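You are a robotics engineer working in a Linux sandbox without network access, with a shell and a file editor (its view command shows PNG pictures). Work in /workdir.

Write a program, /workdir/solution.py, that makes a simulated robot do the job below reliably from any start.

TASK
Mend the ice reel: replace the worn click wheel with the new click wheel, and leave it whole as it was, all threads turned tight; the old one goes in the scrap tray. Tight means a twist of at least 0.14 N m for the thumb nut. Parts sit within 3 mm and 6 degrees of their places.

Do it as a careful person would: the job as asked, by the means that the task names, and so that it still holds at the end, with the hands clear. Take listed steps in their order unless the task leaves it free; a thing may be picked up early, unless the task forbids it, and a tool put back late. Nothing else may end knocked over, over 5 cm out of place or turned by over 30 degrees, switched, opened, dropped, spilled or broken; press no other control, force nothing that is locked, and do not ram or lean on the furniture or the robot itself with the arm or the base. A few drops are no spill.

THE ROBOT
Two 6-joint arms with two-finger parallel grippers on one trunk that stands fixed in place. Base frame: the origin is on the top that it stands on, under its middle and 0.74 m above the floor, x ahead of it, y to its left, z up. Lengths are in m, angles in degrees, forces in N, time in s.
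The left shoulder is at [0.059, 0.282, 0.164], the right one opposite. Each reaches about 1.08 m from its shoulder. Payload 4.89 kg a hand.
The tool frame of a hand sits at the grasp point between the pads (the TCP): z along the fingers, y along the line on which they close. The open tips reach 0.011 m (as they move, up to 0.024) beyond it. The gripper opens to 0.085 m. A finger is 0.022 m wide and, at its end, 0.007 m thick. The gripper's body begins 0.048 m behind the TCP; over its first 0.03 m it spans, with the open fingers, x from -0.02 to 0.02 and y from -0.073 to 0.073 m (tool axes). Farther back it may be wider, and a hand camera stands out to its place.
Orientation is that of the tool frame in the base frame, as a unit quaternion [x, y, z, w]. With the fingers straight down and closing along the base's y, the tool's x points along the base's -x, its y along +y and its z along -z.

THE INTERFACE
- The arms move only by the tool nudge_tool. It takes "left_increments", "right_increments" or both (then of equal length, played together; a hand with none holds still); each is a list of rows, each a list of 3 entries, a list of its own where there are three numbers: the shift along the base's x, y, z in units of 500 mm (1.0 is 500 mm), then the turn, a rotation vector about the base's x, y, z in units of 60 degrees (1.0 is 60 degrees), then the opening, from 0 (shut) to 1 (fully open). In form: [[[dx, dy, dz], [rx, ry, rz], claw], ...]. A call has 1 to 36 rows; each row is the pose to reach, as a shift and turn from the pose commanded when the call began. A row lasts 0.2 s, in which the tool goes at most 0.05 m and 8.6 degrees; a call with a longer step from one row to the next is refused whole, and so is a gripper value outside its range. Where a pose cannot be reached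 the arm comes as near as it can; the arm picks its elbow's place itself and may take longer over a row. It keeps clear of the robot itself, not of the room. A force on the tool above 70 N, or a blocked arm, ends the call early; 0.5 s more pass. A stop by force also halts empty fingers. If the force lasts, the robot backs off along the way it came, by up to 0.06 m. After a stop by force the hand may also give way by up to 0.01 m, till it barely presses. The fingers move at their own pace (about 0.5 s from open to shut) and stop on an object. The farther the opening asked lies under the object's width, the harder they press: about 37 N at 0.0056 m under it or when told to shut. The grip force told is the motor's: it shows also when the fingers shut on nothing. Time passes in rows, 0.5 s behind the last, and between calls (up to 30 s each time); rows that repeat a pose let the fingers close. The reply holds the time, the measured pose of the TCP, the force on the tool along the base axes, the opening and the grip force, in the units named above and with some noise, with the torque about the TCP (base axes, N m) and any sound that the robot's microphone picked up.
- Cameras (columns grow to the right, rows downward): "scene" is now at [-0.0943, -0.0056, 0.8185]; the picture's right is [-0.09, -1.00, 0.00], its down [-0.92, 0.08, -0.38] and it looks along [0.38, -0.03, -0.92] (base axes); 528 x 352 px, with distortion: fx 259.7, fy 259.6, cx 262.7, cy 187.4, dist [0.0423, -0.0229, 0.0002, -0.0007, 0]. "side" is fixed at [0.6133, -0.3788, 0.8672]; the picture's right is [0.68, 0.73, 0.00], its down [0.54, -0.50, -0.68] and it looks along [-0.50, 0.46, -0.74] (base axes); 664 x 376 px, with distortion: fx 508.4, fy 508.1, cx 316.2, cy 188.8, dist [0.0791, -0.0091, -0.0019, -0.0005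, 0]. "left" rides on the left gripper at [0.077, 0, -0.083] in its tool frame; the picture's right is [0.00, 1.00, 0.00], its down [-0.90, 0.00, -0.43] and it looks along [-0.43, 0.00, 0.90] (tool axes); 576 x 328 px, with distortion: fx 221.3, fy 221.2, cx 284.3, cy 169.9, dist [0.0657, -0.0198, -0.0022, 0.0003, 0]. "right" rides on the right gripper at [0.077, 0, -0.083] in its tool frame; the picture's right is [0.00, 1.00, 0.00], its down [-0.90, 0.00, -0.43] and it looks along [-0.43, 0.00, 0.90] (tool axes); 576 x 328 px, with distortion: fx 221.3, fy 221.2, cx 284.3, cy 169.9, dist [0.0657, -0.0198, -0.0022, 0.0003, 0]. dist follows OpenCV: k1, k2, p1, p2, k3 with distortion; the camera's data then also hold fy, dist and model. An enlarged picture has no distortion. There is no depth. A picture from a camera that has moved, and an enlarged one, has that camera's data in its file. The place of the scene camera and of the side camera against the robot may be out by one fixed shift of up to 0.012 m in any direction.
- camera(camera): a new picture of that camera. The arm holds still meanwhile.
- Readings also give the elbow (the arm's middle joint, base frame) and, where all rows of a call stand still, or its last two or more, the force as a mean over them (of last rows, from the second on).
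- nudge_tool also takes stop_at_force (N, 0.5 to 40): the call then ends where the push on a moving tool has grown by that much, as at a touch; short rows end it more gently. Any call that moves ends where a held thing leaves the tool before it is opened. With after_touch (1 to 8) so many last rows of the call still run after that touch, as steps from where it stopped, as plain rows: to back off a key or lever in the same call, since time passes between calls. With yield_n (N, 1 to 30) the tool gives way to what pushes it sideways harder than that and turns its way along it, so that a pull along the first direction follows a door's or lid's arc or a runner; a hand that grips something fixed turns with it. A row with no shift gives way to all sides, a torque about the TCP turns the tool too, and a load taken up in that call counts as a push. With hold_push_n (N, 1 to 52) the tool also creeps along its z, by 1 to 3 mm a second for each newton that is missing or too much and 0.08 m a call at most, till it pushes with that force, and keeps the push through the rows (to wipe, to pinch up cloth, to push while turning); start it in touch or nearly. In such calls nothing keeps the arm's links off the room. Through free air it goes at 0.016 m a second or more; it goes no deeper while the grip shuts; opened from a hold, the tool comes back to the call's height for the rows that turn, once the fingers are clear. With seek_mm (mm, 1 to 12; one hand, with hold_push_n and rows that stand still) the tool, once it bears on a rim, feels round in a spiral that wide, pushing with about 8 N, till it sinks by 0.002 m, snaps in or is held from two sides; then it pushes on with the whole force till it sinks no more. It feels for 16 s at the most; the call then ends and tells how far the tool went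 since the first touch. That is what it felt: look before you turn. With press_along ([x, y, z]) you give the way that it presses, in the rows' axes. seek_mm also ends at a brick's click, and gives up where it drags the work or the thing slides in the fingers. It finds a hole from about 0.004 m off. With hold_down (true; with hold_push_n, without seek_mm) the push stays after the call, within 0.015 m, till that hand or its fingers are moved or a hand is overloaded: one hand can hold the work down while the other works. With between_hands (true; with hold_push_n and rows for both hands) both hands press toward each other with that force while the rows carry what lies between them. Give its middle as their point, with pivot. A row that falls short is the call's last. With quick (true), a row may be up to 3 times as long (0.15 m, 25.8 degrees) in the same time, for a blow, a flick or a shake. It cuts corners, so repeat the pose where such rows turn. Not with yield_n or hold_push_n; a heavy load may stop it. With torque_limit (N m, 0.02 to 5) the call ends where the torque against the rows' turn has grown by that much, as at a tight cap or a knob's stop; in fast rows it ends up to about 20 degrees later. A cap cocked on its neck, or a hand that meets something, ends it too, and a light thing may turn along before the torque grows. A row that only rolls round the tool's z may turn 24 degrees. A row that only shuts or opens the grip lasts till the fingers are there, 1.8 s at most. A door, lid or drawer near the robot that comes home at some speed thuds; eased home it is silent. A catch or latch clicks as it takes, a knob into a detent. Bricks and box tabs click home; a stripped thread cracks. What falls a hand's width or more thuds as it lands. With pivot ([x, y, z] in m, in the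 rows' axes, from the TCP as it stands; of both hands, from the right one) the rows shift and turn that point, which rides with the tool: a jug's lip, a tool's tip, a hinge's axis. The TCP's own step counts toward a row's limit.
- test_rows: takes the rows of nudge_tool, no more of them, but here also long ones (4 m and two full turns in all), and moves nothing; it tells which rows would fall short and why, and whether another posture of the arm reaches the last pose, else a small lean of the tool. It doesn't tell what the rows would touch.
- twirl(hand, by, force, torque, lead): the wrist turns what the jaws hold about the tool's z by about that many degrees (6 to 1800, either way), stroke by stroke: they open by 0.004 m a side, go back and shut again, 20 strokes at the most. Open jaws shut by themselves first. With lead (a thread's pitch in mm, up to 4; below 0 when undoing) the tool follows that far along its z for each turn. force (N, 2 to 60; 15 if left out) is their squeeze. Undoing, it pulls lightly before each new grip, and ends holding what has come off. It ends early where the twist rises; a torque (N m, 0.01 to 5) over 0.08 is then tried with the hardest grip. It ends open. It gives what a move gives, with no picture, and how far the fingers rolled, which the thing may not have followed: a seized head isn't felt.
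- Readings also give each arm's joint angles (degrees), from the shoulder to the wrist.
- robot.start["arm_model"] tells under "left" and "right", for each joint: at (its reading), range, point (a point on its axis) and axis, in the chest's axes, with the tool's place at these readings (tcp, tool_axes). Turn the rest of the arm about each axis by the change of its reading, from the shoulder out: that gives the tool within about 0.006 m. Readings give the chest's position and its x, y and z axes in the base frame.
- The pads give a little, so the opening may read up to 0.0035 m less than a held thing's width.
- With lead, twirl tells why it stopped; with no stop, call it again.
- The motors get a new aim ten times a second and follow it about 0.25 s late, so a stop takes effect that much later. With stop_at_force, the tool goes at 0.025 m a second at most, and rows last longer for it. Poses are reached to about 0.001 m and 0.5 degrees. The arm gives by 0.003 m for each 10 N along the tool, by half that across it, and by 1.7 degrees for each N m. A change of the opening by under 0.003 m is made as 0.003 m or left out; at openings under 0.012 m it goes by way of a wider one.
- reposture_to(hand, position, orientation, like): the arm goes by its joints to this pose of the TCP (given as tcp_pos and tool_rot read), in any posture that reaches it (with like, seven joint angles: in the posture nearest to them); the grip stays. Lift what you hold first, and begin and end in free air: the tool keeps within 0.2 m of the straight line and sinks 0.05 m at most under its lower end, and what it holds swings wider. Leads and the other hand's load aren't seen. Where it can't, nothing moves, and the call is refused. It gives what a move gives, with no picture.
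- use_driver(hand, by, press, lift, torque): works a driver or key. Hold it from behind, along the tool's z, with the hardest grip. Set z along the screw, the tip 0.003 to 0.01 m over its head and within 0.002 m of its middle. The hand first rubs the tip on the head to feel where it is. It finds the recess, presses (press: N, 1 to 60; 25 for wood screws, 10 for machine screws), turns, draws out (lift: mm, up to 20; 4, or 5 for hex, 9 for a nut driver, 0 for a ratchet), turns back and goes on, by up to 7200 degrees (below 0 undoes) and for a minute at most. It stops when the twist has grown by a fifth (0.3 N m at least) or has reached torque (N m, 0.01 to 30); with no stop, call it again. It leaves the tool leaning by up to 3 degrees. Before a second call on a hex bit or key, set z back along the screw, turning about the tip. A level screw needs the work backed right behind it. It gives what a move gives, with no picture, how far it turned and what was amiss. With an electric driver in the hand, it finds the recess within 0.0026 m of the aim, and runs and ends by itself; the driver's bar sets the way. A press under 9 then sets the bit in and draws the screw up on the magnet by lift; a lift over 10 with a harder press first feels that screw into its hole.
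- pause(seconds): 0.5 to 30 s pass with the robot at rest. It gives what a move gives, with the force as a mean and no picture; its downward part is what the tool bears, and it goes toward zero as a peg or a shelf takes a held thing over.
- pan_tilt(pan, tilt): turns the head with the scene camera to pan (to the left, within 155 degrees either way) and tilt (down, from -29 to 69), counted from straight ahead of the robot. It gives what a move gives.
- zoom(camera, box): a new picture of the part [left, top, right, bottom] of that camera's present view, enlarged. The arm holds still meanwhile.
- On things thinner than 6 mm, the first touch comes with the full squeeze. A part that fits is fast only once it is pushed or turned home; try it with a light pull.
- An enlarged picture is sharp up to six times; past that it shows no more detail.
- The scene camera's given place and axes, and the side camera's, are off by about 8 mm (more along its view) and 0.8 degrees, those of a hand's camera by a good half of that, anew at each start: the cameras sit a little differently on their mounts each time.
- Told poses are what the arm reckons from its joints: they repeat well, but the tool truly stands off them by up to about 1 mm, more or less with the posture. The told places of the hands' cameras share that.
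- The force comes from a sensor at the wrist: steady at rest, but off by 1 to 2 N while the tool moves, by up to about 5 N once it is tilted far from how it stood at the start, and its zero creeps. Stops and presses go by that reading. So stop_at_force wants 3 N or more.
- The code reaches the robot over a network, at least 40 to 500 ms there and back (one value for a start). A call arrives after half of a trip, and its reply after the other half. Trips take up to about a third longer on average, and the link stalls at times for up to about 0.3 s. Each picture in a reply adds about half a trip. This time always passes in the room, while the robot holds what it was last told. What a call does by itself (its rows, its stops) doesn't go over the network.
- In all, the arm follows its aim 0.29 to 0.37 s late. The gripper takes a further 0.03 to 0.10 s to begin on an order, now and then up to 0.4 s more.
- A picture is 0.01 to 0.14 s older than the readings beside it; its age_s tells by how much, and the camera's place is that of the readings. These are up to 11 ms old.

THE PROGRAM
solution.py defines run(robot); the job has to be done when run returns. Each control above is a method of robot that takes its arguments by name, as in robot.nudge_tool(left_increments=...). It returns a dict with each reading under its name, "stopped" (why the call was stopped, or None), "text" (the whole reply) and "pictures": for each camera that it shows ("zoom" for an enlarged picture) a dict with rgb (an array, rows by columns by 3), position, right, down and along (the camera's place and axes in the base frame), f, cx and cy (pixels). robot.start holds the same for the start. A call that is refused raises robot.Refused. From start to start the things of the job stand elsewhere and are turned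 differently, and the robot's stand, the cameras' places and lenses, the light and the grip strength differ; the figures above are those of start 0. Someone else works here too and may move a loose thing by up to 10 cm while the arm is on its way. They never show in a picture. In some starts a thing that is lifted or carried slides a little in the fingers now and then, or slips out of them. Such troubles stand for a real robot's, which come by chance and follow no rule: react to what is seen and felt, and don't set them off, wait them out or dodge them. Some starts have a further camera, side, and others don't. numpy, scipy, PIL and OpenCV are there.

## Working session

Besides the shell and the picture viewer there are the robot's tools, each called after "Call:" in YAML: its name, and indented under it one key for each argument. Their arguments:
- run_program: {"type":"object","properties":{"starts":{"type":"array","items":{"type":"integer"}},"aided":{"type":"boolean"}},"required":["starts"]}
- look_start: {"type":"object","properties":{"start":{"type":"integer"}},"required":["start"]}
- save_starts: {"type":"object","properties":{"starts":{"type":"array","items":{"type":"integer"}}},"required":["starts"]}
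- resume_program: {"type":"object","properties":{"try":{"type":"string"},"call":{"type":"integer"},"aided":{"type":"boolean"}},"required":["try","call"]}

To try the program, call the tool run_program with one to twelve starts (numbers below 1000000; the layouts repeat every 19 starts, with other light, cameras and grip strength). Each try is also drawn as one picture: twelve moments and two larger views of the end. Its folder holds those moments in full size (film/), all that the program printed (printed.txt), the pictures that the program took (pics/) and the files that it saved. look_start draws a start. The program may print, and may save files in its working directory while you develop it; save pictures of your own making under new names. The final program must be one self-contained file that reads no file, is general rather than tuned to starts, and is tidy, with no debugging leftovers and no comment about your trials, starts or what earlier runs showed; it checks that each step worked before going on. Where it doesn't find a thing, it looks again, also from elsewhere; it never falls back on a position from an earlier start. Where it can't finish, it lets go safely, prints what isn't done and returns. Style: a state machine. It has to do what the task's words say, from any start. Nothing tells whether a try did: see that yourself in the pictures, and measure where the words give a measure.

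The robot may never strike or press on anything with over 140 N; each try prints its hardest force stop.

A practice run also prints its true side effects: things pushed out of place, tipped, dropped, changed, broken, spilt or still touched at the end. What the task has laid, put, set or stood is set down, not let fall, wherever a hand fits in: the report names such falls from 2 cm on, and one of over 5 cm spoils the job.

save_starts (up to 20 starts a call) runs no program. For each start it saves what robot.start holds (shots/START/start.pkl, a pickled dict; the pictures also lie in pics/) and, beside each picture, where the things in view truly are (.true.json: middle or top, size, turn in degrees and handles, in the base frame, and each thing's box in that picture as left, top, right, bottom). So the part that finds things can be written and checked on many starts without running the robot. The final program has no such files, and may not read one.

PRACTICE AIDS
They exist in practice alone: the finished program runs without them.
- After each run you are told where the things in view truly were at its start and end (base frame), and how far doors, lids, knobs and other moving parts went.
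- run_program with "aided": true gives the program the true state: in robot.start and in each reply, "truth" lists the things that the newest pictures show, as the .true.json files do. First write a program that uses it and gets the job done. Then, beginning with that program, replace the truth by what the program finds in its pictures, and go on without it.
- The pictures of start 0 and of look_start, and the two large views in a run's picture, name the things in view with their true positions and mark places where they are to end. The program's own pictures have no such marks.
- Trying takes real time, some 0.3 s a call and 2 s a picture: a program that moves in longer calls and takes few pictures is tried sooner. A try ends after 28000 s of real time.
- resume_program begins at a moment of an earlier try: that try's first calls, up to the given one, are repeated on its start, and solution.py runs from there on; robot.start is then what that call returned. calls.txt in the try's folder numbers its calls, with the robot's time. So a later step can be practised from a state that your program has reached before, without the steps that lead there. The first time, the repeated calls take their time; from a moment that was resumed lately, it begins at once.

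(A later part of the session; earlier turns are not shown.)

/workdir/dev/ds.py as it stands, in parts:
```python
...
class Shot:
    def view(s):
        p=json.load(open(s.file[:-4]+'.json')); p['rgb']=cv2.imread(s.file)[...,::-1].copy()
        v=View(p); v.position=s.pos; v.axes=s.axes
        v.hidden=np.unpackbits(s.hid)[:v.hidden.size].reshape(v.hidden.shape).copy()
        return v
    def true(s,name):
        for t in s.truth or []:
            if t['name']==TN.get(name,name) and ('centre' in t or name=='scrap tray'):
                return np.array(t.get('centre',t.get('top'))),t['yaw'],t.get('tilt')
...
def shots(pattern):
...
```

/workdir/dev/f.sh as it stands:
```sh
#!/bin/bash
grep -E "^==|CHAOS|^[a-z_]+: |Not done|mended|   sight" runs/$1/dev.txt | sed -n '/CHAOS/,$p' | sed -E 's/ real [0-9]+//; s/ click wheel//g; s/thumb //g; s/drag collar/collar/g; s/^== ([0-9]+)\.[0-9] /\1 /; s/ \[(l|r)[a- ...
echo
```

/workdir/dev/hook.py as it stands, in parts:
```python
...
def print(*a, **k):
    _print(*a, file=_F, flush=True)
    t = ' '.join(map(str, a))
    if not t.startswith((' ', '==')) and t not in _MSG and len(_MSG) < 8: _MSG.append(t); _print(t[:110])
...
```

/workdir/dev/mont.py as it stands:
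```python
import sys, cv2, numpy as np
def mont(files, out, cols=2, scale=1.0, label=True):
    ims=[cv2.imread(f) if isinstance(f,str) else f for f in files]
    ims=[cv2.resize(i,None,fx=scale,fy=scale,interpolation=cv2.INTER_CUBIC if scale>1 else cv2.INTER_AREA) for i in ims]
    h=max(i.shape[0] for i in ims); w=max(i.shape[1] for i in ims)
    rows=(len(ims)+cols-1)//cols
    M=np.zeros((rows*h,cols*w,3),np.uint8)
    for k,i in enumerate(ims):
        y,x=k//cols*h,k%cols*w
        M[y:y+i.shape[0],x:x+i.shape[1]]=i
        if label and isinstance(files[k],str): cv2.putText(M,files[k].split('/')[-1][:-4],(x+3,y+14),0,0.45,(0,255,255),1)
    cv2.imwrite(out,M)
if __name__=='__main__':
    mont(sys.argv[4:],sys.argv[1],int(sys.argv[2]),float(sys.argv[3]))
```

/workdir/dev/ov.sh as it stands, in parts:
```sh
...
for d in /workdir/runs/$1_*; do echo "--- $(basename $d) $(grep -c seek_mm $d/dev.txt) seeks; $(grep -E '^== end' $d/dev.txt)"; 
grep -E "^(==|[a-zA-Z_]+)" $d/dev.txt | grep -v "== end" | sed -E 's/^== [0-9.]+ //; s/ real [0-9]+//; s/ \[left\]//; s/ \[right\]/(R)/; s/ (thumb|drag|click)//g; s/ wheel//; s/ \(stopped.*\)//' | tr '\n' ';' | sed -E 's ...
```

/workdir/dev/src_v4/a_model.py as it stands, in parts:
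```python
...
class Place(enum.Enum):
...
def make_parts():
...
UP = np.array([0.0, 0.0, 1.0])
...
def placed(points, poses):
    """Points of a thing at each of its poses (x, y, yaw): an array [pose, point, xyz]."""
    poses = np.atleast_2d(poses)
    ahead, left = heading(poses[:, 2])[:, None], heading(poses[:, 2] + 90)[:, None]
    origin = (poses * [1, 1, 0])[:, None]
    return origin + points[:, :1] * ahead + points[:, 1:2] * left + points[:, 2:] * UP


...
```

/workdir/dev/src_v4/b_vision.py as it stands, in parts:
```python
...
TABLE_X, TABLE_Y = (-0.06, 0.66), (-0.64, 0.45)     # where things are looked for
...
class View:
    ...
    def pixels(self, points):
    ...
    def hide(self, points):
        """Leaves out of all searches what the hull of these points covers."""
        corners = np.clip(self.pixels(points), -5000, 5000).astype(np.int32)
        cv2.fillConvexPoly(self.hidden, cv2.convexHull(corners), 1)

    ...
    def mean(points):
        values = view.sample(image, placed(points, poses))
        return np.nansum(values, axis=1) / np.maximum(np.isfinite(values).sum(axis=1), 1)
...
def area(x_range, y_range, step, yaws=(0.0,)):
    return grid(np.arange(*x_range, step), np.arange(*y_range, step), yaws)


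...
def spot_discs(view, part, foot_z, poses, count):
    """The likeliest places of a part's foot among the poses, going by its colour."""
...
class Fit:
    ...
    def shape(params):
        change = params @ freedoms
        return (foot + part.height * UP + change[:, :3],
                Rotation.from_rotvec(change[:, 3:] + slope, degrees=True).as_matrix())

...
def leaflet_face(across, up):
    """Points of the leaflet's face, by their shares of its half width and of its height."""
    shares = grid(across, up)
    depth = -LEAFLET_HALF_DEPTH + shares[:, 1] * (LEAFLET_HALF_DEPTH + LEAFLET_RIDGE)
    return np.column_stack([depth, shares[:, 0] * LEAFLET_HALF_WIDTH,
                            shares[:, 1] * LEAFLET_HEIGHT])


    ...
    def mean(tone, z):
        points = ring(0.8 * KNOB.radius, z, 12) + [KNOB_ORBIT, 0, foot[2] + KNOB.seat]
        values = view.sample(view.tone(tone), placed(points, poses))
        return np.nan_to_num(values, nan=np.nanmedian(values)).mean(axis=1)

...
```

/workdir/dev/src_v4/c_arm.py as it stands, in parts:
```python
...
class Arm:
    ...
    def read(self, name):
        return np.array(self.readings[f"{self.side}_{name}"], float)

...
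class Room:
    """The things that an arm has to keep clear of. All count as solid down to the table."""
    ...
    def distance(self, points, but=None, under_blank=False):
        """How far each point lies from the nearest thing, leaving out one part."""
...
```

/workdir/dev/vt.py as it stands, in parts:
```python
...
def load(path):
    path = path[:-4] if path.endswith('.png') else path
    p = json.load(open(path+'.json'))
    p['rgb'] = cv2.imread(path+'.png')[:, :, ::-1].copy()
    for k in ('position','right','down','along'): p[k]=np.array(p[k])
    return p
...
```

```bash
cd /workdir && cat src/b_vision.py
```

```text
# ------------------------------------------------------------------------------------------------
# Seeing
# ------------------------------------------------------------------------------------------------

TABLE_X, TABLE_Y = (-0.06, 0.66), (-0.64, 0.45)     # where things are looked for

TONES = {                                   # of the logarithms of red, green and blue
    "red": lambda r, g, b: r - g,
    "yellow": lambda r, g, b: np.minimum(r, g) - b,
    "green": lambda r, g, b: g - np.maximum(r, b),
    "blue": lambda r, g, b: b - r,
    "white": lambda r, g, b: np.minimum(np.minimum(r, g), b),
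    "black": lambda r, g, b: -np.maximum(np.maximum(r, g), b),
}
HUES = {"red": 0.45, "yellow": 0.29, "blue": 0.29}  # the least tone that counts as that hue
GOOD_MATCH = 0.25                           # of a part's edges with those of a picture
CLEAR_MATCH = 0.5                           # ... and of the spool's, where its slope is right


def pick(image, pixels):
    """The image's values at pixels [row, column, xy]; NaN outside the picture."""
    at = np.clip(pixels, -1e4, 1e4).astype(np.float32)
    return cv2.remap(image, at, None, cv2.INTER_LINEAR, borderValue=(np.nan,) * 4)


class View:
    """A picture with its camera, corrected by how that camera sits on its mount."""

    def __init__(self, picture, mount=np.zeros(6)):
        self.picture = picture
        told = np.array([picture["right"], picture["down"], picture["along"]], float)
        told = Rotation.from_matrix(told).as_matrix()
        self.position = np.asarray(picture["position"], float) + mount[:3] @ told
        self.axes = Rotation.from_rotvec(mount[3:]).as_matrix() @ told
        self.hidden = np.zeros(picture["rgb"].shape[:2], np.uint8)

    def pixels(self, points):
        p = (np.asarray(points) - self.position) @ self.axes.T
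        depth = np.maximum(p[..., 2], 1e-3)
        x, y = p[..., 0] / depth, p[..., 1] / depth
        if self.picture.get("dist") is not None:
            k1, k2, p1, p2, k3 = self.picture["dist"]
            r2 = np.minimum(x * x + y * y, 2.5)
            gain = 1 + r2 * (k1 + r2 * (k2 + r2 * k3))
            x, y = (x * gain + 2 * p1 * x * y + p2 * (r2 + 2 * x * x),
                    y * gain + 2 * p2 * x * y + p1 * (r2 + 2 * y * y))
        f = self.picture["f"]
        return np.stack([self.picture["cx"] + f * x,
                         self.picture["cy"] + self.picture.get("fy", f) * y], axis=-1)

    def scale(self, point):
        """Pixels for each metre at that point."""
        return self.picture["f"] / ((point - self.position) @ self.axes[2])

    def hide(self, points):
        """Leaves out of all searches what the hull of these points covers."""
        corners = np.clip(self.pixels(points), -5000, 5000).astype(np.int32)
        cv2.fillConvexPoly(self.hidden, cv2.convexHull(corners), 1)

    def sample(self, image, points):
        return pick(image, self.pixels(points))

    def logs(self, blur):
        smooth = cv2.GaussianBlur(self.picture["rgb"].astype(np.float32), (0, 0), blur)
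        return np.log(smooth + 15)

    def tone(self, name):
        image = TONES[name](*cv2.split(self.logs(0.8)))
        if name not in ("white", "black"):
            image = np.maximum(image, min(np.median(image), 0.2))
        image[self.hidden > 0] = np.nan
        return image

    def edges(self, blur):
        """Edge directions as (cos, sin) of twice the angle, of length 1 on any clear edge."""
        logs = self.logs(blur)
        gx, gy = cv2.Sobel(logs, -1, 1, 0), cv2.Sobel(logs, -1, 0, 1)
        xx, yy, xy = (gx * gx).sum(axis=2), (gy * gy).sum(axis=2), (gx * gy).sum(axis=2)
        size = 2 * int(1.5 * blur + 1) + 1
        peak = cv2.dilate(xx + yy, np.ones((size, size), np.uint8))
        floor = 3 * np.median(xx + yy) + (0.15 / blur) ** 2
        return np.dstack([xx - yy, 2 * xy]) / (peak + floor)[..., None].astype(np.float32)


def closed(view, image, width):
    """The image without the dips that are narrower than so much on the table."""
    size = int(width * view.picture["f"] / view.position[2]) | 1
    seen = np.nan_to_num(image, nan=np.nanmedian(image))
    return cv2.morphologyEx(seen, cv2.MORPH_CLOSE, np.ones((size, size), np.uint8)) + 0 * image


def contrast(view, image, inside, outside, poses):
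    """For each pose, how far the tone at most inside points exceeds that at most outside ones."""
    def quantile(points, chunk, share):
        values = np.sort(view.sample(image, placed(points, chunk)), axis=1)
        seen = np.isfinite(values).sum(axis=1)
        picked = values[np.arange(len(chunk)), (share * np.maximum(seen - 1, 0)).astype(int)]
        return np.where(seen > 0.55 * len(points), picked, np.nan)

    def rate(chunk):
        return sum(quantile(inside, chunk, share) - quantile(outside, chunk, 1 - share)
                   for share in (0.15, 0.3, 0.5)) / 3

    chunks = np.array_split(poses, len(poses) // 4000 + 1)
    return np.nan_to_num(np.concatenate([rate(chunk) for chunk in chunks]), nan=-9.0)


def mean_contrast(view, image, inside, outside, poses):
    """Like contrast, but smooth in the pose, for homing in."""
    def mean(points):
        values = view.sample(image, placed(points, poses))
        return np.nansum(values, axis=1) / np.maximum(np.isfinite(values).sum(axis=1), 1)
    return mean(inside) - mean(outside)


def home_in(rate, pose, steps, rounds=4):
    """Climbs to the best rated pose nearby, on ever finer grids."""
    steps = np.array(steps, float)
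    for _ in range(rounds):
        poses = pose + grid(*[spread(3 * s, 7) if s else [0.0] for s in steps])
        pose, steps = poses[np.argmax(rate(poses))], steps / 2
    return pose


def area(x_range, y_range, step, yaws=(0.0,)):
    return grid(np.arange(*x_range, step), np.arange(*y_range, step), yaws)


def peaks(poses, rating, floor, apart, count):
    """The best rated poses above a floor, no two of them closer than so far."""
    rating, found = rating.copy(), []
    while len(found) < count and rating.max() > floor:
        found.append(poses[np.argmax(rating)])
        rating[np.linalg.norm(poses[:, :2] - found[-1][:2], axis=1) < apart] = -np.inf
    return found


def spot_discs(view, part, foot_z, poses, count):
    """The likeliest places of a part's foot among the poses, going by its colour."""
    top = foot_z + part.height
    inside = np.vstack([ring(share * part.radius, top, 12) for share in (0.55, 0.8)])
    outside = ring(part.radius + 0.004, top, 24)
    rating = contrast(view, view.tone(part.tone), inside, outside, poses)
    best = peaks(poses, rating, 0.08, 1.5 * part.radius, count)
    return [at_height(pose, foot_z) for pose in best]


def has_tone(view, part, foot):
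    """Whether the top of a part whose foot is there shows its hue, or none if it has none."""
    face = ring(0.7 * part.radius, part.height, 24) + foot
    shown = {hue: np.nanmedian(view.sample(view.tone(hue), face[None])) > least
             for hue, least in HUES.items()}
    return shown.get(part.tone, not any(shown.values()))


def edge_marks(part):
    """Short strokes along a part's edges, from the middle of its top: [stroke, end, xyz]."""
    lines = []
    for radius, depth in part.rims:
        lines.append(ring(radius, -depth, 60 if radius > 0.01 else 24))
    if part.toothed:
        corners = np.array([radius * heading(start + angle)
                            for start in np.arange(0, 360, TOOTH_PITCH) for angle, radius in TOOTH])
        lines.append(np.delete(corners, np.s_[len(TOOTH) - 1::len(TOOTH)], axis=0))
    marks = []
    for line in lines:
        along = np.roll(line, -1, axis=0) - line
        middle = line + along / 2
        marks.append(np.stack([middle - along / 20, middle + along / 20], axis=1))
    return np.vstack(marks)


def slides(*shifts):
    return [[*shift, 0, 0, 0] for shift in shifts]


def turns(*rotations):
    return [[0, 0, 0, *rotation] for rotation in rotations]


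def level(reach):
    """The freedom to lie anywhere so far round a place, at one height."""
    return slides((reach, 0, 0), (0, reach, 0))


@dataclass
class Fit:
    """Where a picture shows a part."""
    view: View
    foot: np.ndarray
    axis: np.ndarray
    spin: float                             # heading of a gap between the teeth
    match: float

    @property
    def tilt(self):
        return np.degrees(np.arccos(min(self.axis[2], 1.0)))


def fit_part(view, part, foot, freedoms, slope=0.0):
    """Lays a part's edges on those of a picture, starting upright with its foot there.

    Each freedom is the largest shift and turn to try, either way. These turns, and the slope
    that comes on top of them, are rotation vectors about the middle of the part's top.
    """
    freedoms = np.array(freedoms + (turns(TOOTH_PITCH / 2 * UP) if part.toothed else []), float)
    marks, count = edge_marks(part), len(freedoms)

    def shape(params):
        change = params @ freedoms
        return (foot + part.height * UP + change[:, :3],
                Rotation.from_rotvec(change[:, 3:] + slope, degrees=True).as_matrix())

    def strokes(params):
        tops, rotations = shape(params)
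        points = tops[:, None] + marks.reshape(-1, 3) @ rotations.transpose(0, 2, 1)
        ends = view.pixels(points).reshape(len(params), -1, 2, 2)
        along = ends[:, :, 1] - ends[:, :, 0]
        return ends.mean(axis=2), along / np.linalg.norm(along, axis=2, keepdims=True)

    def match(edges, params):
        at, along = strokes(params)
        seen = np.nan_to_num(pick(edges, at))
        x, y = along[..., 0], along[..., 1]
        agreement = seen[..., 0] * (y * y - x * x) - seen[..., 1] * 2 * x * y
        return np.maximum(agreement, -0.1).mean(axis=1)

    at, along = strokes(np.vstack([np.zeros(count), 0.01 * np.eye(count)]))
    shift = (at[1:] - at[0]) / 0.01
    across = shift[..., 0] * along[0, :, 1] - shift[..., 1] * along[0, :, 0]
    metric = across @ across.T / len(marks)         # squared pixels that the edges move
    reaches, step = np.sqrt(np.diag(metric)), 1.5
    while np.prod(2 * np.round(reaches / step) + 1) > 8000:
        step *= 1.15
    coarse = grid(*[spread(1.0 if n else 0.0, 2 * int(n) + 1) for n in np.round(reaches / step)])
    blurred, sharp = view.edges(max(1.2, 0.8 * step)), view.edges(1.2)
    rating = np.concatenate([match(blurred, c) for c in np.array_split(coarse, 8) if len(c)])

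    values, vectors = np.linalg.eigh(metric + 4 * step ** 2 * np.eye(count))
    pattern = grid(*[[0, -1, 1]] * count) / np.sqrt(values) @ vectors.T
    best, best_match = None, -1.0
    for params in [np.zeros(count), *coarse[np.argsort(-rating)[:6]]]:
        stride = step / 2
        while stride > 0.1:
            tried = np.clip(params + stride * pattern, -1.2, 1.2)
            matches = match(blurred if stride > 1.5 else sharp, tried)
            if matches.max() < matches[0] + 1e-4:
                stride /= 2
            params = tried[np.argmax(matches)]
        if matches.max() > best_match:
            best, best_match = params, float(matches.max())
    (top,), (rotation,) = shape(best[None])
    return Fit(view, top - part.height * rotation[:, 2], rotation[:, 2], bearing(rotation[:, 0]),
               best_match)


def best_fit(fits):
    return max(fits, key=lambda fit: fit.match, default=None)


def fit_on_knob(view, spool, foot):
    """The fit of a spool near that place that lies upside down, with no knob showing; or None."""
    raised = foot + (spool.resting_height(PROPPED) - spool.height / 2) * UP
    fit = best_fit(fit_part(view, spool, raised, level(0.012) + turns(4 * heading(way)),
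                            PROPPED * heading(way + 90)) for way in range(0, 360, 30))
    orbit = ring(KNOB_ORBIT, 0.0, 72)
    orbit += fit.foot + np.outer(spool.height - orbit @ fit.axis, fit.axis)
    black = view.sample(view.tone("black"), orbit[None])
    if not (fit.match > CLEAR_MATCH and np.nanmax(black) < np.nanmedian(black) + 0.5):
        return None
    middle = fit.foot + spool.height / 2 * fit.axis
    return Fit(view, at_height(middle, foot[2]), -fit.axis, 0.0, fit.match)


def fit_lying(view, part, near, places):
    """The best fit of a part that lies near a place, or at one of some others; or None."""
    feet = [near, *spot_discs(view, part, near[2], places, 2)]
    fits = [fit_part(view, part, foot, level(0.006)) for foot in feet]
    fit = best_fit(fit for fit in fits if has_tone(view, part, fit.foot))
    if fit and part.name == "spool" and fit.match < CLEAR_MATCH:
        fit = fit_on_knob(view, part, fit.foot) or fit
    return fit if fit and fit.match > GOOD_MATCH else None


def fits_on_edge(view, part, places, count):
    """The best fits of a part that stands on its edge at one of the places, by its outline."""
    image = view.tone("yellow" if part.name == "spool" else part.tone)

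    def silhouette(poses, margin):
        middles, axes = poses * [1, 1, 0] + part.radius * UP, heading(poses[:, 2])
        sights = middles - view.position
        across = np.cross(sights, axes)
        across /= np.linalg.norm(across, axis=1, keepdims=True)
        back = np.cross(across, axes) * np.sign((sights * axes).sum(axis=1, keepdims=True))
        radius, half = part.radius + margin, part.height / 2 + margin
        rim = ring(radius, 0.0, 36)
        rim[:, 2] = half * np.sign(rim[:, 1])
        points = np.vstack([rim, grid([-radius, radius], [0.0], spread(0.8 * half, 4))])
        return middles[:, None] + points @ np.stack([across, back, axes], axis=1)

    def rate(poses):
        inside, outside = (view.sample(image, silhouette(poses, m)) for m in spread(0.0015, 2))
        return np.nan_to_num(np.tanh(inside - outside)).mean(axis=1)

    poses = np.vstack([places + spin * UP for spin in range(0, 180, 20)])
    rating = np.concatenate([rate(c) for c in np.array_split(poses, len(poses) // 4000 + 1)])
    rough = peaks(poses, rating, 0.15, 1.5 * part.radius, count)
    homed = [home_in(rate, pose, (0.0007, 0.0007, 5.0), 3) for pose in rough]
    return [Fit(view, at_height(pose, 0.0), heading(pose[2]), 0.0, rate(pose[None])[0])
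            for pose in homed]


def find_rod(view):
    """The spindle's place and the heading of the rod's tip (x, y, yaw), or None.

    It goes by the red spool, the tan board under it and the thin red blank.
    """
    red, tan = view.tone("red"), view.tone("yellow")
    flange = np.vstack([ring(radius, 0.074, 16) for radius in (0.019, 0.025)])
    round_flange = ring(0.035, 0.074, 16)
    lengths = np.r_[np.linspace(-0.148, -0.05, 8), 0.06, 0.073]
    board = grid(lengths, [-0.027, -0.02, 0.02, 0.027], [0.013])
    round_board = np.vstack([grid(lengths, [-0.05, -0.04, 0.04, 0.05], [0.006]),
                             grid([0.09, 0.1], [-0.024, -0.014, 0.014, 0.024], [0.006])])
    blank = grid(np.linspace(0.09, 0.20, 24), [0.0], [0.03])
    round_blank = grid(np.linspace(0.09, 0.20, 12), [-0.008, 0.008], [0.03])

    def rate(poses):
        return (mean_contrast(view, red, flange, round_flange, poses)
                + mean_contrast(view, tan, board, round_board, poses)
                + mean_contrast(view, red, blank, round_blank, poses))

    places = area(TABLE_X, TABLE_Y, 0.006)
    spools = peaks(places, mean_contrast(view, red, flange, round_flange, places), 0.1, 0.03, 8)
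    if not spools:
        return None
    poses = np.vstack([grid([x], [y], np.arange(-180, 180, 3.0)) for x, y, _ in spools])
    rating = contrast(view, tan, board, round_board, poses)
    pose = home_in(rate, poses[np.argmax(rating + rate(poses))], (0.002, 0.002, 1.0))
    whole = np.isfinite(view.sample(tan, placed(board, pose))).mean() > 0.85
    return pose if whole and contrast(view, tan, board, round_board, pose[None])[0] > 0.1 else None


def leaflet_face(across, up):
    """Points of the leaflet's face, by their shares of its half width and of its height."""
    shares = grid(across, up)
    depth = -LEAFLET_HALF_DEPTH + shares[:, 1] * (LEAFLET_HALF_DEPTH + LEAFLET_RIDGE)
    return np.column_stack([depth, shares[:, 0] * LEAFLET_HALF_WIDTH,
                            shares[:, 1] * LEAFLET_HEIGHT])


def find_leaflet(view):
    """The pose (x, y, yaw) of the standing leaflet, by the edges of its white face; or None."""
    def border(margin):
        """The foot edge and the two side edges, 14 points each."""
        side, up = 1 + margin / LEAFLET_HALF_WIDTH, np.linspace(0.15, 0.7, 14) ** 2
        return np.vstack([leaflet_face(spread(0.94, 14), [-margin / LEAFLET_HEIGHT]),
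                          leaflet_face([-side, side], up)])

    def evidence(image, margin, poses):
        """For each pose and edge, the share of it along which the brightness steps down."""
        inside, outside = (view.sample(image, placed(border(m), poses)) for m in (-margin, margin))
        steps = np.nan_to_num(np.tanh((inside - outside) / 0.25))
        return steps.reshape(len(poses), 3, -1).mean(axis=2)

    def rate(poses):
        return sum(evidence(white, margin, poses) for margin in (0.002, 0.005)) @ [2, 1, 1]

    white = view.tone("white")
    blank = closed(view, white, 0.04)
    poses = area((0.36, 0.78), (-0.4, 0.4), 0.012, np.arange(-45, 46, 3))
    rating = np.vstack([evidence(blank, 0.012, c) for c in np.array_split(poses, 20)]) @ [2, 1, 1]
    rough = peaks(poses, rating, -np.inf, 0.015, 6)
    homed = [home_in(rate, pose, (0.003, 0.003, 1.0)) for pose in rough]
    pose = max(homed, key=lambda pose: rate(pose[None])[0])
    foot, *sides = evidence(white, 0.005, pose[None])[0]
    face = view.sample(blank, placed(leaflet_face(spread(0.9, 9), [0.05, 0.15, 0.25]), pose))
    bright = np.mean(face > np.nanmedian(white) + 0.15)
    return pose if foot > 0.5 and sum(sides) > 0.5 and bright > 0.6 else None


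def find_tray(view):
    """The pose (x, y, yaw) of the green scrap tray, or None."""
    image = closed(view, view.tone("green"), 0.05)
    inside = np.vstack([outline(TRAY_HALF - gap, TRAY_RIM, 5) for gap in (0.007, 0.022)])
    outside = outline(TRAY_HALF + 0.012, TRAY_RIM, 7)
    poses = area(TABLE_X, TABLE_Y, 0.01, np.arange(0, 180, 15))
    rough = peaks(poses, contrast(view, image, inside, outside, poses), 0.06, 0.015, 6)
    rim = np.vstack([outline(TRAY_HALF - gap, TRAY_RIM, 11) for gap in (0.002, 0.005)])
    around = np.vstack([outline(TRAY_HALF + gap, TRAY_RIM, 11) for gap in (0.002, 0.006)])

    def rate(poses):
        seen = np.isfinite(view.sample(image, placed(rim, poses))).mean(axis=1)
        return seen * mean_contrast(view, image, rim, around, poses)

    homed = [home_in(rate, pose, (0.004, 0.004, 4)) for pose in rough]
    return max(homed, key=lambda pose: rate(pose[None])[0], default=None)


def knob_heading(view, foot):
    """The heading of the crank knob on a spool whose foot is there, or None."""
    def mean(tone, z):
        points = ring(0.8 * KNOB.radius, z, 12) + [KNOB_ORBIT, 0, foot[2] + KNOB.seat]
        values = view.sample(view.tone(tone), placed(points, poses))
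        return np.nan_to_num(values, nan=np.nanmedian(values)).mean(axis=1)

    poses = grid([foot[0]], [foot[1]], np.arange(-180, 180, 1.0))
    rating = mean("black", 0.0005) + mean("black", KNOB.height) - mean("red", 0.0005)
    if not rating.max() > np.median(rating) + 0.8:
        return None
    rough = poses[np.argmax(rating), 2]
    fit = fit_part(view, KNOB, foot + KNOB_ORBIT * heading(rough) + KNOB.seat * UP,
                   slides(0.004 * heading(rough + 90), 0.0004 * heading(rough)))
    return bearing(fit.foot - foot)


def solve_mount(sightings, guess):
    """How a camera sits on its mount, from sightings (picture, place seen) of one fixed point.

    Gives the mount, the point (whose height is known) and the misfit that is left.
    """
    def seen_from(view, point):
        return view.axes @ (point - view.position)

    def misfits(unknown):
        point = np.array([*unknown[6:], guess[2]])
        rows = []
        for picture, seen in sightings:
            miss = seen_from(View(picture, unknown[:6]), point) - seen
            sight = seen / np.linalg.norm(seen)
            rows.append(miss - 0.75 * (miss @ sight) * sight)
        return np.concatenate(rows)

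    prior = np.array([0.005] * 3 + [0.008] * 3)
    fit = least_squares(lambda u: np.concatenate([misfits(u) / 0.00015, u[:6] / prior]),
                        np.array([0.0] * 6 + [*guess[:2]]), loss="soft_l1", x_scale=0.001)
    return fit.x[:6], np.array([*fit.x[6:], guess[2]]), float(np.median(np.abs(misfits(fit.x))))
```

```bash
cd /workdir && dev/f.sh 027_start6100; grep -nE "find_rod|find_tray|find_leaflet" runs/027_start6100/dev.txt | tail -5; grep -n "sight thumb" runs/027_start6100/dev.txt | tail -8
```

```text
CHAOS upset nut x1 at [ 0.3654 -0.1503  0.    ] yaw -80;365 locate nut/l;  STF tilt 0 spin -80 (-170.0, 90);  STF tilt 0 spin -80 (-170.0, 90);  STT tilt 90 spin -2 (-170.0, 90);549 grasp nut/l;549 drag nut/l;drag: the fingers can't get at the nut;549 recover nut/l;556 locate nut/l;  SFT tilt 0 spin -2 (-170.0, 90);694 grasp nut/l;694 drag nut/l;drag: the fingers can't get at the nut;694 recover nut/l;700 give_up nut/l;Not done: set the nut aside; set the collar aside; set the spool aside; put the worn in th;== end pictures 206;
2:    find_leaflet #1 [ 0.549 -0.193  1.   ] true ([0.551, -0.191, 0.133], -89.0, 0)
3:    find_rod #2 [  0.231   -0.0817 -90.5   ]
50:    find_leaflet #17 [ 0.5509 -0.1919  0.875 ] true ([0.551, -0.191, 0.133], -89.0, 0)
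51:    find_rod #18 [  0.231   -0.0807 -90.5   ]
52:    find_tray #18 [ 0.242 -0.23  37.5  ] true ([0.241, -0.23, 0.004], 37.0, None)
405:   sight thumb nut edge=True -> False foot [ 0.3633 -0.1332 -0.    ] tilt 0 spin -80 true ([0.361, -0.148, 0.013], -170.0, 90)
410:   sight thumb nut edge=True -> False foot [ 0.3633 -0.1332 -0.    ] tilt 0 spin -80 true ([0.361, -0.148, 0.013], -170.0, 90)
413:   sight thumb nut edge=True -> True foot [ 0.2377 -0.1679  0.    ] tilt 90 spin -2 true ([0.361, -0.148, 0.013], -170.0, 90)
668:   sight thumb nut edge=False -> True foot [ 0.1806 -0.2374  0.004 ] tilt 0 spin -2 true ([0.361, -0.148, 0.013], -170.0, 90)
```

```bash
cd /workdir && sed -n 396,416p runs/027_start6100/dev.txt | cut -c1-200; sed -n 660,670p runs/027_start6100/dev.txt | cut -c1-200; cat dev/pp.py
```

```text
    has_tone #122 thumb nut True
    fit_part #123 thumb nut mid [ 0.2699 -0.1505  0.008 ] tilt 0.0 spin 0.0 m 0.12 true ([0.361, -0.148, 0.013], -170.0, 90)
    fit_part #123 thumb nut mid [ 0.2623 -0.1565  0.008 ] tilt 0.0 spin 0.0 m 0.14 true ([0.361, -0.148, 0.013], -170.0, 90)
    has_tone #123 thumb nut True
    has_tone #123 thumb nut True
    fit_part #125 thumb nut mid [ 0.1808 -0.2323  0.012 ] tilt 0.0 spin 0.0 m 0.18 true ([0.361, -0.148, 0.013], -170.0, 90)
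    fit_part #125 thumb nut mid [ 0.1808 -0.2324  0.012 ] tilt 0.0 spin 0.0 m 0.18 true ([0.361, -0.148, 0.013], -170.0, 90)
    has_tone #125 thumb nut True
    has_tone #125 thumb nut True
   sight thumb nut edge=True -> False foot [ 0.3633 -0.1332 -0.    ] tilt 0 spin -80 true ([0.361, -0.148, 0.013], -170.0, 90)
    fit_part #126 thumb nut mid [ 0.212 -0.273  0.012] tilt 0.0 spin 0.0 m 0.16 true ([0.361, -0.148, 0.013], -170.0, 90)
    fit_part #126 thumb nut mid [ 0.212 -0.273  0.012] tilt 0.0 spin 0.0 m 0.16 true ([0.361, -0.148, 0.013], -170.0, 90)
    has_tone #126 thumb nut True
    has_tone #126 thumb nut True
   sight thumb nut edge=True -> False foot [ 0.3633 -0.1332 -0.    ] tilt 0 spin -80 true ([0.361, -0.148, 0.013], -170.0, 90)
    fit_part #127 thumb nut mid [ 0.2393 -0.1645  0.008 ] tilt 0.0 spin 0.0 m 0.12 true ([0.361, -0.148, 0.013], -170.0, 90)
    has_tone #127 thumb nut True
   sight thumb nut edge=True -> True foot [ 0.2377 -0.1679  0.    ] tilt 90 spin -2 true ([0.361, -0.148, 0.013], -170.0, 90)
== 549.2 grasp thumb nut [left] real 623
== 549.2 drag thumb nut [left] real 623
drag: the fingers can't get at the thumb nut
    fit_part #205 thumb nut mid [ 0.2706 -0.1628  0.008 ] tilt 0.0 spin 0.0 m 0.14 true ([0.361, -0.148, 0.013], -170.0, 90)
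    fit_part #205 thumb nut mid [ 0.2706 -0.1628  0.008 ] tilt 0.0 spin 0.0 m 0.14 true ([0.361, -0.148, 0.013], -170.0, 90)
    has_tone #205 thumb nut True
    has_tone #205 thumb nut True
    fit_part #206 thumb nut mid [ 0.1806 -0.2374  0.012 ] tilt 0.0 spin 0.0 m 0.25 true ([0.361, -0.148, 0.013], -170.0, 90)
    fit_part #206 thumb nut mid [ 0.1806 -0.2374  0.012 ] tilt 0.0 spin 0.0 m 0.25 true ([0.361, -0.148, 0.013], -170.0, 90)
    has_tone #206 thumb nut True
    has_tone #206 thumb nut True
   sight thumb nut edge=False -> True foot [ 0.1806 -0.2374  0.004 ] tilt 0 spin -2 true ([0.361, -0.148, 0.013], -170.0, 90)
== 694.2 grasp thumb nut [left] real 804
== 694.2 drag thumb nut [left] real 804
import glob, json, pickle, cv2, numpy as np, sys
sys.path.insert(0,'/workdir/dev')
from mont import mont
def files(run): return sorted((x for x in glob.glob(f'/workdir/runs/{run}/pics/*.png') if '/000_' not in x), key=lambda x:int(x.split('/')[-1].split('_')[0]))
if __name__=='__main__':
    # pp.py out cols scale run:n,n,n run:n...
    ims=[]
    for a in sys.argv[4:]:
        run,ns=a.split(':'); f=files(run)
        for n in ns.split(','):
            im=cv2.imread(f[int(n)-1]); cv2.putText(im,f'{run} #{n}',(3,16),0,0.55,(0,255,255),2); ims.append(im)
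    mont(ims,sys.argv[1],int(sys.argv[2]),float(sys.argv[3]))
```

```bash
cd /workdir && grep -nE "^==|fit_part|sight" runs/027_start6100/dev.txt | sed -n '/CHAOS/,$p' | head -0; python3 - <<'E'
import pickle
L=pickle.load(open('/workdir/runs/027_start6100/log.pkl','rb'))
import numpy as np
np.set_printoptions(precision=3,suppress=True)
for e in L:
    if e['fn']=='pic' and e['state']=='locate' and e['n']<130:
        t=[t for t in e['truth'] or [] if t['name']=='thumb nut']
        print(e['n'], np.array(e['told']['position']), 'seen' if t else '', end=' | ')
E
python3 dev/pp.py /tmp/a.png 3 0.8 027_start6100:22,23,24,25,127,206
```

```text
21 [ 0.307 -0.073  0.243] seen | 22 [ 0.313 -0.074  0.342] seen | 23 [ 0.313 -0.074  0.342] seen | 24 [ 0.313 -0.074  0.342] seen | 25 [ 0.313 -0.074  0.342] seen | 26 [ 0.313 -0.074  0.342] seen | 27 [ 0.313 -0.074  0.342] seen | 28 [ 0.338 -0.205  0.343] seen | 29 [ 0.338 -0.205  0.343] seen | 30 [ 0.338 -0.205  0.343] seen | 31 [ 0.338 -0.205  0.343] seen | 32 [ 0.338 -0.205  0.343] seen | 33 [ 0.338 -0.205  0.343] seen | 34 [ 0.439 -0.116  0.343] seen | 35 [ 0.439 -0.116  0.343] seen | 36 [ 0.439 -0.116  0.343] seen | 37 [ 0.439 -0.116  0.343] seen | 38 [ 0.439 -0.116  0.343] seen | 39 [ 0.439 -0.116  0.343] seen | 40 [ 0.223 -0.119  0.483] seen | 41 [ 0.223 -0.119  0.483] seen | 42 [ 0.223 -0.119  0.483] seen | 43 [ 0.223 -0.119  0.483] seen | 44 [ 0.223 -0.119  0.483] seen | 45 [ 0.223 -0.119  0.483] seen | 46 [ 0.357 -0.118  0.483] seen | 47 [ 0.357 -0.118  0.483] seen | 48 [ 0.357 -0.118  0.483] seen | 49 [ 0.357 -0.118  0.483] seen | 50 [ 0.357 -0.118  0.483] seen | 51 [ 0.357 -0.118  0.483] seen | 52 [0.356 0.141 0.482] seen | 53 [0.356 0.141 0.482] seen | 54 [0.356 0.141 0.482] seen | 55 [0.356 0.141 0.482] seen | 56 [0.356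 0.141 0.482] seen | 57 [0.356 0.141 0.482] seen | 58 [0.223 0.141 0.483] seen | 59 [0.223 0.141 0.483] seen | 60 [0.223 0.141 0.483] seen | 61 [0.223 0.141 0.483] seen | 62 [0.223 0.141 0.483] seen | 63 [0.223 0.141 0.483] seen | 64 [ 0.24  -0.226  0.483] seen | 65 [ 0.24  -0.226  0.483] seen | 66 [ 0.24  -0.226  0.483] seen | 67 [ 0.24  -0.226  0.483] seen | 68 [ 0.24  -0.226  0.483] seen | 69 [ 0.24  -0.226  0.483] seen | 70 [0.259 0.128 0.483] seen | 71 [0.259 0.128 0.483] seen | 72 [0.259 0.128 0.483] seen | 73 [0.259 0.128 0.483] seen | 74 [0.259 0.128 0.483] seen | 75 [0.259 0.128 0.483] seen | 76 [ 0.223 -0.119  0.323] seen | 77 [ 0.223 -0.119  0.323] seen | 78 [ 0.223 -0.119  0.323] seen | 79 [ 0.223 -0.119  0.323] seen | 80 [ 0.223 -0.119  0.323] seen | 81 [ 0.223 -0.119  0.323] seen | 82 [ 0.356 -0.119  0.323] seen | 83 [ 0.356 -0.119  0.323] seen | 84 [ 0.356 -0.119  0.323] seen | 85 [ 0.356 -0.119  0.323] seen | 86 [ 0.356 -0.119  0.323] seen | 87 [ 0.356 -0.119  0.323] seen | 88 [ 0.262 -0.329  0.323] seen | 89 [ 0.262 -0.329  0.323] seen | 90 [ 0.262 -0.329  0.323] seen | 91 [ 0.262 -0.329  0.323] seen | 92 [ 0.262 -0.329  0.323] seen | 93 [ 0.262 -0.329  0.323] seen | 94 [0.356 0.141 0.324] seen | 95 [0.356 0.141 0.324] seen | 96 [0.356 0.141 0.324] seen | 97 [0.356 0.141 0.324] seen | 98 [0.356 0.141 0.324] seen | 99 [0.356 0.141 0.324] seen | 100 [0.223 0.141 0.323] seen | 101 [0.223 0.141 0.323] seen | 102 [0.223 0.141 0.323] seen | 103 [0.223 0.141 0.323] seen | 104 [0.223 0.141 0.323] seen | 105 [0.223 0.141 0.323] seen | 106 [ 0.407 -0.328  0.323] seen | 107 [ 0.407 -0.328  0.323] seen | 108 [ 0.407 -0.328  0.323] seen | 109 [ 0.407 -0.328  0.323] seen | 110 [ 0.407 -0.328  0.323] seen | 111 [ 0.407 -0.328  0.323] seen | 112 [ 0.239 -0.225  0.324] seen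 | 113 [ 0.239 -0.225  0.324] seen | 114 [ 0.239 -0.225  0.324] seen | 115 [ 0.239 -0.225  0.324] seen | 116 [ 0.239 -0.225  0.324] seen | 117 [ 0.239 -0.225  0.324] seen | 118 [0.26  0.128 0.323] seen | 119 [0.26  0.128 0.323] seen | 120 [0.26  0.128 0.323] seen | 121 [0.26  0.128 0.323] seen | 122 [0.26  0.128 0.323] seen | 123 [0.26  0.128 0.323] seen | 124 [ 0.313 -0.074  0.343] seen | 125 [ 0.313 -0.074  0.343] seen | 126 [ 0.313 -0.074  0.343] seen | 127 [ 0.313 -0.074  0.343] seen | 128 [ 0.292 -0.124  0.243] seen | 129 [ 0.2   -0.1    0.344] seen | 
```

View /tmp/a.png

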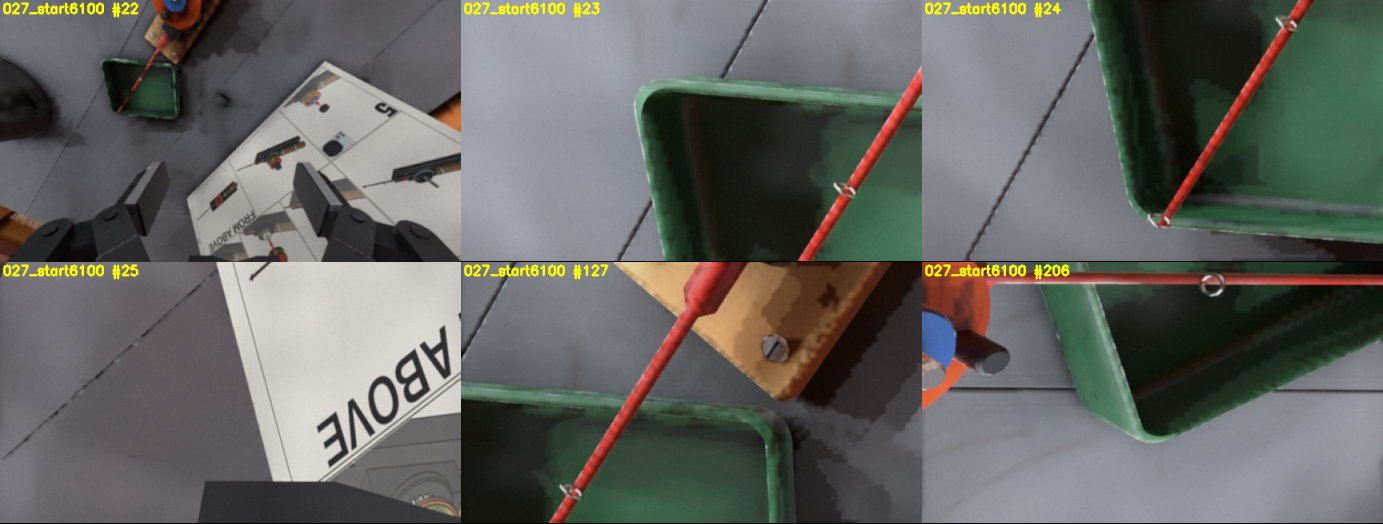

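```bash
cd /workdir && ls runs | wc -l; for d in runs/*_start*; do f=$d/dev.txt; [ -f $f ] || continue; if grep -q "left the tool" $f; then echo -n "$(basename $d) chaos=$(grep -c CHAOS $f): "; grep -E "^==|^[a-z_]+: .*left the tool" $f | grep -B1 "left the tool" | grep "^==" | sed -E 's/ real [0-9]+//; s/== [0-9.]+ //' | tr '\n' ';'; echo; fi; done; grep -l "left the tool" runs/*/printed.txt | tr '\n' ' '
```

```text
163
015_start1144 chaos=0: fit new click wheel [left];
020_start2028 chaos=0: fit drag collar [left];
026_start6101 chaos=3: 
026_start6103 chaos=3: lift drag collar [left];
027_start6102 chaos=1: lift spool [left];
027_start6104 chaos=4: turn_over drag collar [left];
027_start6111 chaos=2: set_aside drag collar [left];
runs/010_start2/printed.txt runs/014_start14/printed.txt runs/015_start1144/printed.txt runs/020_start2028/printed.txt runs/024_start5700/printed.txt runs/026_start6103/printed.txt runs/027_start6102/printed.txt runs/027_start6104/printed.txt runs/027_start6111/printed.txt 
```

```bash
cd /workdir && cat dev/ds.py; ls dev; ls runs | sed 's/_start.*//' | sort | uniq -c | tr '\n' ' '
```

```text
# dataset of views from logs
import sys, glob, json, pickle, cv2, numpy as np, os
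sys.path.insert(0,'/workdir/dev')
from pp import files
from mont import mont
exec(open('/workdir/src/a_model.py').read()); exec(open('/workdir/src/b_vision.py').read())
np.set_printoptions(precision=4, suppress=True, linewidth=200)
PARTS={p.name:p for p in make_parts()}
TN={'spool':'reel spool'}
class Shot:
    def view(s):
        p=json.load(open(s.file[:-4]+'.json')); p['rgb']=cv2.imread(s.file)[...,::-1].copy()
        v=View(p); v.position=s.pos; v.axes=s.axes
        v.hidden=np.unpackbits(s.hid)[:v.hidden.size].reshape(v.hidden.shape).copy()
        return v
    def true(s,name):
        for t in s.truth or []:
            if t['name']==TN.get(name,name) and ('centre' in t or name=='scrap tray'):
                return np.array(t.get('centre',t.get('top'))),t['yaw'],t.get('tilt')
    @property
    def tcp(s): return np.array(s.last[s.side+'_tcp_pos'])
    @property
    def rot(s): return Rotation.from_quat(s.last[s.side+'_tool_rot'])
    @property
    def width(s): return s.last[s.side+'_grip_width']
def shots(pattern):
    out=[]
    for d in sorted(glob.glob('/workdir/runs/'+pattern)):
        run=d.split('/')[-1]
        if not os.path.exists(d+'/log.pkl'): continue
        L=pickle.load(open(d+'/log.pkl','rb')); f=files(run)
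        pics={e['n']:e for e in L if e['fn']=='pic'}
        for e in L:
            if e['fn']!='view': continue
            s=Shot(); s.run=run; s.n=e['n']; s.file=f[s.n-1]; s.pos=e['pos']; s.axes=e['axes']; s.hid=e['hidden']; s.mount=e['mount']
            q=pics[s.n]; s.truth=q['truth']; s.state=q['state']; s.side=q['side']; s.last=q['last']; s.prev=q['prev']; s.told=q['told']
            s.zoom='zoom' in s.file
            s.calls=[c for c in L if c.get('n')==s.n and c['fn'] not in('pic','view')]
            out.append(s)
    return out
audit.py
base.py
chaos.py
chaos2.py
chaos3.py
chaos4.py
chaos5.py
ds.py
e1.py
e2.py
e3.py
e4.py
e5.py
e6.py
e7.py
e8.py
f.sh
geo1.py
geo2.py
hook.py
lay.py
layouts.json
mont.py
off.py
ov.sh
pp.py
solution_v2_24of24.py
solution_v3.py
spin_trace.py
src_v3
src_v4
sub.py
t1.py
t10.py
t11.py
t12.py
t13.py
t14.py
t15.py
t16.py
t17.py
t18.py
t19.py
t2.py
t20.py
t21.py
t22.py
t23.py
t24.py
t25.py
t26.py
t27.py
t28.py
t29.py
t3.py
t30.py
t31.py
t32.py
t33.py
t34.py
t4.py
t5.py
t6.py
t7.py
t8.py
t9.py
tg.py
unused.py
vt.py
      1 002       1 003       1 004       1 005       1 006       1 007       1 008       1 009       1 010       6 011       6 012       1 013      12 014      12 015      10 016      12 017      12 018       6 019      12 020      12 021      12 022      12 023      12 024       3 025       6 026       8 027 
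```

```bash
cd /workdir && nproc && cat > dev/t35.py <<'E'
# whole views with a loose part on the table: is it among the candidates?
import sys; sys.path.insert(0,'/workdir/dev')
from ds import *
import ds
exec(open('/workdir/src/c_arm.py').read())
from multiprocessing import Pool
def rooms(run):
    L=pickle.load(open(f'/workdir/runs/{run}/log.pkl','rb'))
    g=lambda fn:[e['r'] for e in L if e['fn']==fn and e['r'] is not None]
    return g('find_rod')[-1], g('find_tray')[0], g('find_leaflet')[-1]
def collect():
    out=[]
    for s in shots('0[12]*'):
        if s.zoom or s.state not in('scrap','locate'): continue
        for name in ('thumb nut','drag collar','spool','new click wheel'):
            t=s.true(name)
            if t is None or t[0][2]>0.031: continue
            out.append((s,name,t))
    return out
def setup(s,name):
    v=s.view(); parts=make_parts(); room=Room(parts); room.rod,room.tray,room.leaflet=rooms(s.run)
    tt=s.true('scrap tray')
    if tt is not None: room.tray=np.array([*tt[0][:2],tt[1]])
    part=next(p for p in parts if p.name==name)
    for p in parts:
        t=s.true(p.name)
        if t is not None and p is not part:
            p.foot=t[0]-p.height/2*UP; p.place=Place.TABLE
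            if p.name=='spool': p.foot=t[0]-0.017*UP; p.spin=t[1]
    v.hide(placed(leaflet_face([-1.03, 1.03], [-0.02, 1.02]), room.leaflet)[0])
    spots = area(TABLE_X, TABLE_Y, 0.003)
    spots = spots[room.distance(spots + 0.02 * UP, part, under_blank=True) > 0]
    return v,part,room,spots
def one(a):
    s,name,t=a
    v,part,room,spots=setup(s,name)
    px=v.pixels(t[0]); h,w=v.hidden.shape
    if not(12<px[0]<w-12 and 12<px[1]<h-12) or v.hidden[int(px[1]),int(px[0])]: return None
    feet=spot_discs(v,part,0.0,spots,30)
    d=[np.linalg.norm((f-t[0])[:2]) for f in feet]
    rank=next((i for i,x in enumerate(d) if x<0.009),99)
    return s.run,s.n,name,t[2],rank
if __name__=='__main__':
    A=collect(); print(len(A))
    with Pool(4) as P: R=[r for r in P.map(one,A,8) if r]
    pickle.dump(R,open('/tmp/t35.pkl','wb'))
    for name in ('thumb nut','drag collar','spool','new click wheel'):
        for flat in (True,False):
            r=np.array([x[4] for x in R if x[2]==name and ((x[3] or 0) in (0,180))==flat])
            if len(r): print(name,'flat' if flat else 'other',len(r),'top1',(r<1).mean().round(2),'top5',(r<5).mean().round(2),'top30',(r<30).mean().round(2))
    print([(x[0],x[1],x[4]) for x in R if x[2]=='thumb nut' and x[4]>=5 and (x[3] or 0) in (0,180)][:60])
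E
time timeout 570 python3 dev/t35.py
```

```text
2
2531
real	9m30.051s
user	0m3.309s
sys	0m0.501s
```

```bash
cd /workdir; pgrep -af t35 ; pkill -f dev/t35.py; sleep 1; pgrep -af t35; free -m | head -2
python3 - <<'E'
import re
s=open('/workdir/dev/t35.py').read()
s=s.replace("def rooms(run):","import functools\ncv2.setNumThreads(0)\n@functools.lru_cache(None)\ndef rooms(run):")
s=s[:s.index("if __name__")]+'''if __name__=='__main__':
    import time
    A=[a for a in collect() if a[1]=='thumb nut']
    seen={}; B=[]
    for a in A:
        k=(a[0].run,a[0].state); seen[k]=seen.get(k,0)+1
        if seen[k]<=(2 if a[0].state=='locate' else 1): B.append(a)
    print(len(A),len(B),flush=True)
    R=[]; t0=time.time()
    for a in B:
        r=one(a)
        if r: R.append(r)
        if time.time()-t0>400: print('cut'); break
    pickle.dump(R,open('/tmp/t35.pkl','wb'))
    for flat in (True,False):
        r=np.array([x[4] for x in R if ((x[3] or 0) in (0,180))==flat])
        if len(r): print('flat' if flat else 'other',len(r),'top1',(r<1).mean().round(2),'top5',(r<5).mean().round(2),'top30',(r<30).mean().round(2))
    print([(x[0],x[1],x[4]) for x in R if x[4]>=5][:60])
'''
open('/workdir/dev/t35.py','w').write(s)
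E
time timeout 540 python3 dev/t35.py
```

```text
               total        used        free      shared  buff/cache   available
Mem:            3984         307        3743          13         115        3677
828 165Traceback (most recent call last):
  File "/workdir/dev/t35.py", line 56, in <module>
    r=one(a)
  File "/workdir/dev/t35.py", line 39, in one
    v,part,room,spots=setup(s,name)
                      ~~~~~^^^^^^^^
  File "/workdir/dev/t35.py", line 35, in setup
    spots = spots[room.distance(spots + 0.02 * UP, part, under_blank=True) > 0]
                  ~~~~~~~~~~~~~^^^^^^^^^^^^^^^^^^^^^^^^^^^^^^^^^^^^^^^^^^^
  File "<string>", line 270, in distance
  File "<string>", line 168, in local
IndexError: invalid index to scalar variable.

real	0m3.210s
user	0m2.532s
sys	0m0.519s
```

```bash
cd /workdir && python3 - <<'E'
import pickle,glob,numpy as np
for d in sorted(glob.glob('/workdir/runs/0*/log.pkl'))[::12]:
    L=pickle.load(open(d,'rb'))
    print(d.split('/')[-2],[ (fn,[np.shape(e['r']) if not isinstance(e['r'],tuple) else 'tuple' for e in L if e['fn']==fn][:2]) for fn in('find_rod','find_tray','find_leaflet')])
E
```

```text
010_start2 [('find_rod', [()]), ('find_tray', [(3,), (3,)]), ('find_leaflet', [(3,)])]
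012_start8 [('find_rod', []), ('find_tray', []), ('find_leaflet', [])]
014_start6 [('find_rod', [(3,), (3,)]), ('find_tray', [(3,), (3,)]), ('find_leaflet', [(3,), (3,)])]
015_start1156 [('find_rod', [(3,), (3,)]), ('find_tray', [(3,), (3,)]), ('find_leaflet', [(3,), (3,)])]
017_start1143 [('find_rod', [(3,), (3,)]), ('find_tray', [(3,), (3,)]), ('find_leaflet', [(3,), (3,)])]
018_start2000 [('find_rod', [(3,), (3,)]), ('find_tray', [(3,), (3,)]), ('find_leaflet', [(3,), (3,)])]
019_start2012 [('find_rod', [(3,), (3,)]), ('find_tray', [(3,), (3,)]), ('find_leaflet', [(), ()])]
020_start2027 [('find_rod', [(3,), (3,)]), ('find_tray', [(3,), (3,)]), ('find_leaflet', [(3,), (3,)])]
026_start6103 [('find_rod', [(3,), (3,)]), ('find_tray', [(3,), (3,)]), ('find_leaflet', [(3,), (3,)])]
```

```bash
cd /workdir && python3 - <<'E'
s=open('/workdir/dev/t35.py').read()
s=s.replace("    return g('find_rod')[-1], g('find_tray')[0], g('find_leaflet')[-1]","    r=[[x for x in g(fn) if np.shape(x)==(3,)] for fn in ('find_rod','find_tray','find_leaflet')]\n    return (r[0][-1],r[1][0],r[2][-1]) if all(r) else None")
s=s.replace("        if s.zoom or s.state not in('scrap','locate'): continue","        if s.zoom or s.state not in('scrap','locate') or rooms(s.run) is None: continue")
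open('/workdir/dev/t35.py','w').write(s)
E
time timeout 540 python3 dev/t35.py
```

```text
807 157
flat 63 top1 0.38 top5 0.54 top30 0.56
other 15 top1 0.4 top5 0.73 top30 0.8
[('014_start10', 27, 99), ('014_start4', 27, 99), ('015_start1141', 27, 99), ('016_start1160', 30, 8), ('016_start1163', 44, 99), ('016_start1167', 26, 99), ('016_start1169', 53, 99), ('016_start1171', 23, 99), ('017_start1182', 28, 99), ('018_start2002', 27, 99), ('018_start2005', 27, 99), ('019_start2012', 32, 99), ('019_start2013', 26, 99), ('019_start2013', 29, 99), ('019_start2015', 28, 99), ('019_start2018', 38, 99), ('019_start2018', 41, 99), ('020_start2021', 37, 99), ('020_start2024', 27, 99), ('020_start2028', 27, 99), ('020_start2028', 37, 99), ('020_start2032', 27, 99), ('025_start6001', 47, 99), ('026_start6100', 28, 99), ('026_start6100', 144, 99), ('026_start6101', 22, 5), ('026_start6101', 28, 99), ('026_start6101', 139, 99), ('026_start6103', 336, 99), ('026_start6105', 26, 99), ('027_start6109', 26, 99), ('027_start6109', 31, 99), ('027_start6116', 29, 99)]
real	1m55.850s
user	2m18.786s
sys	0m0.398s
```

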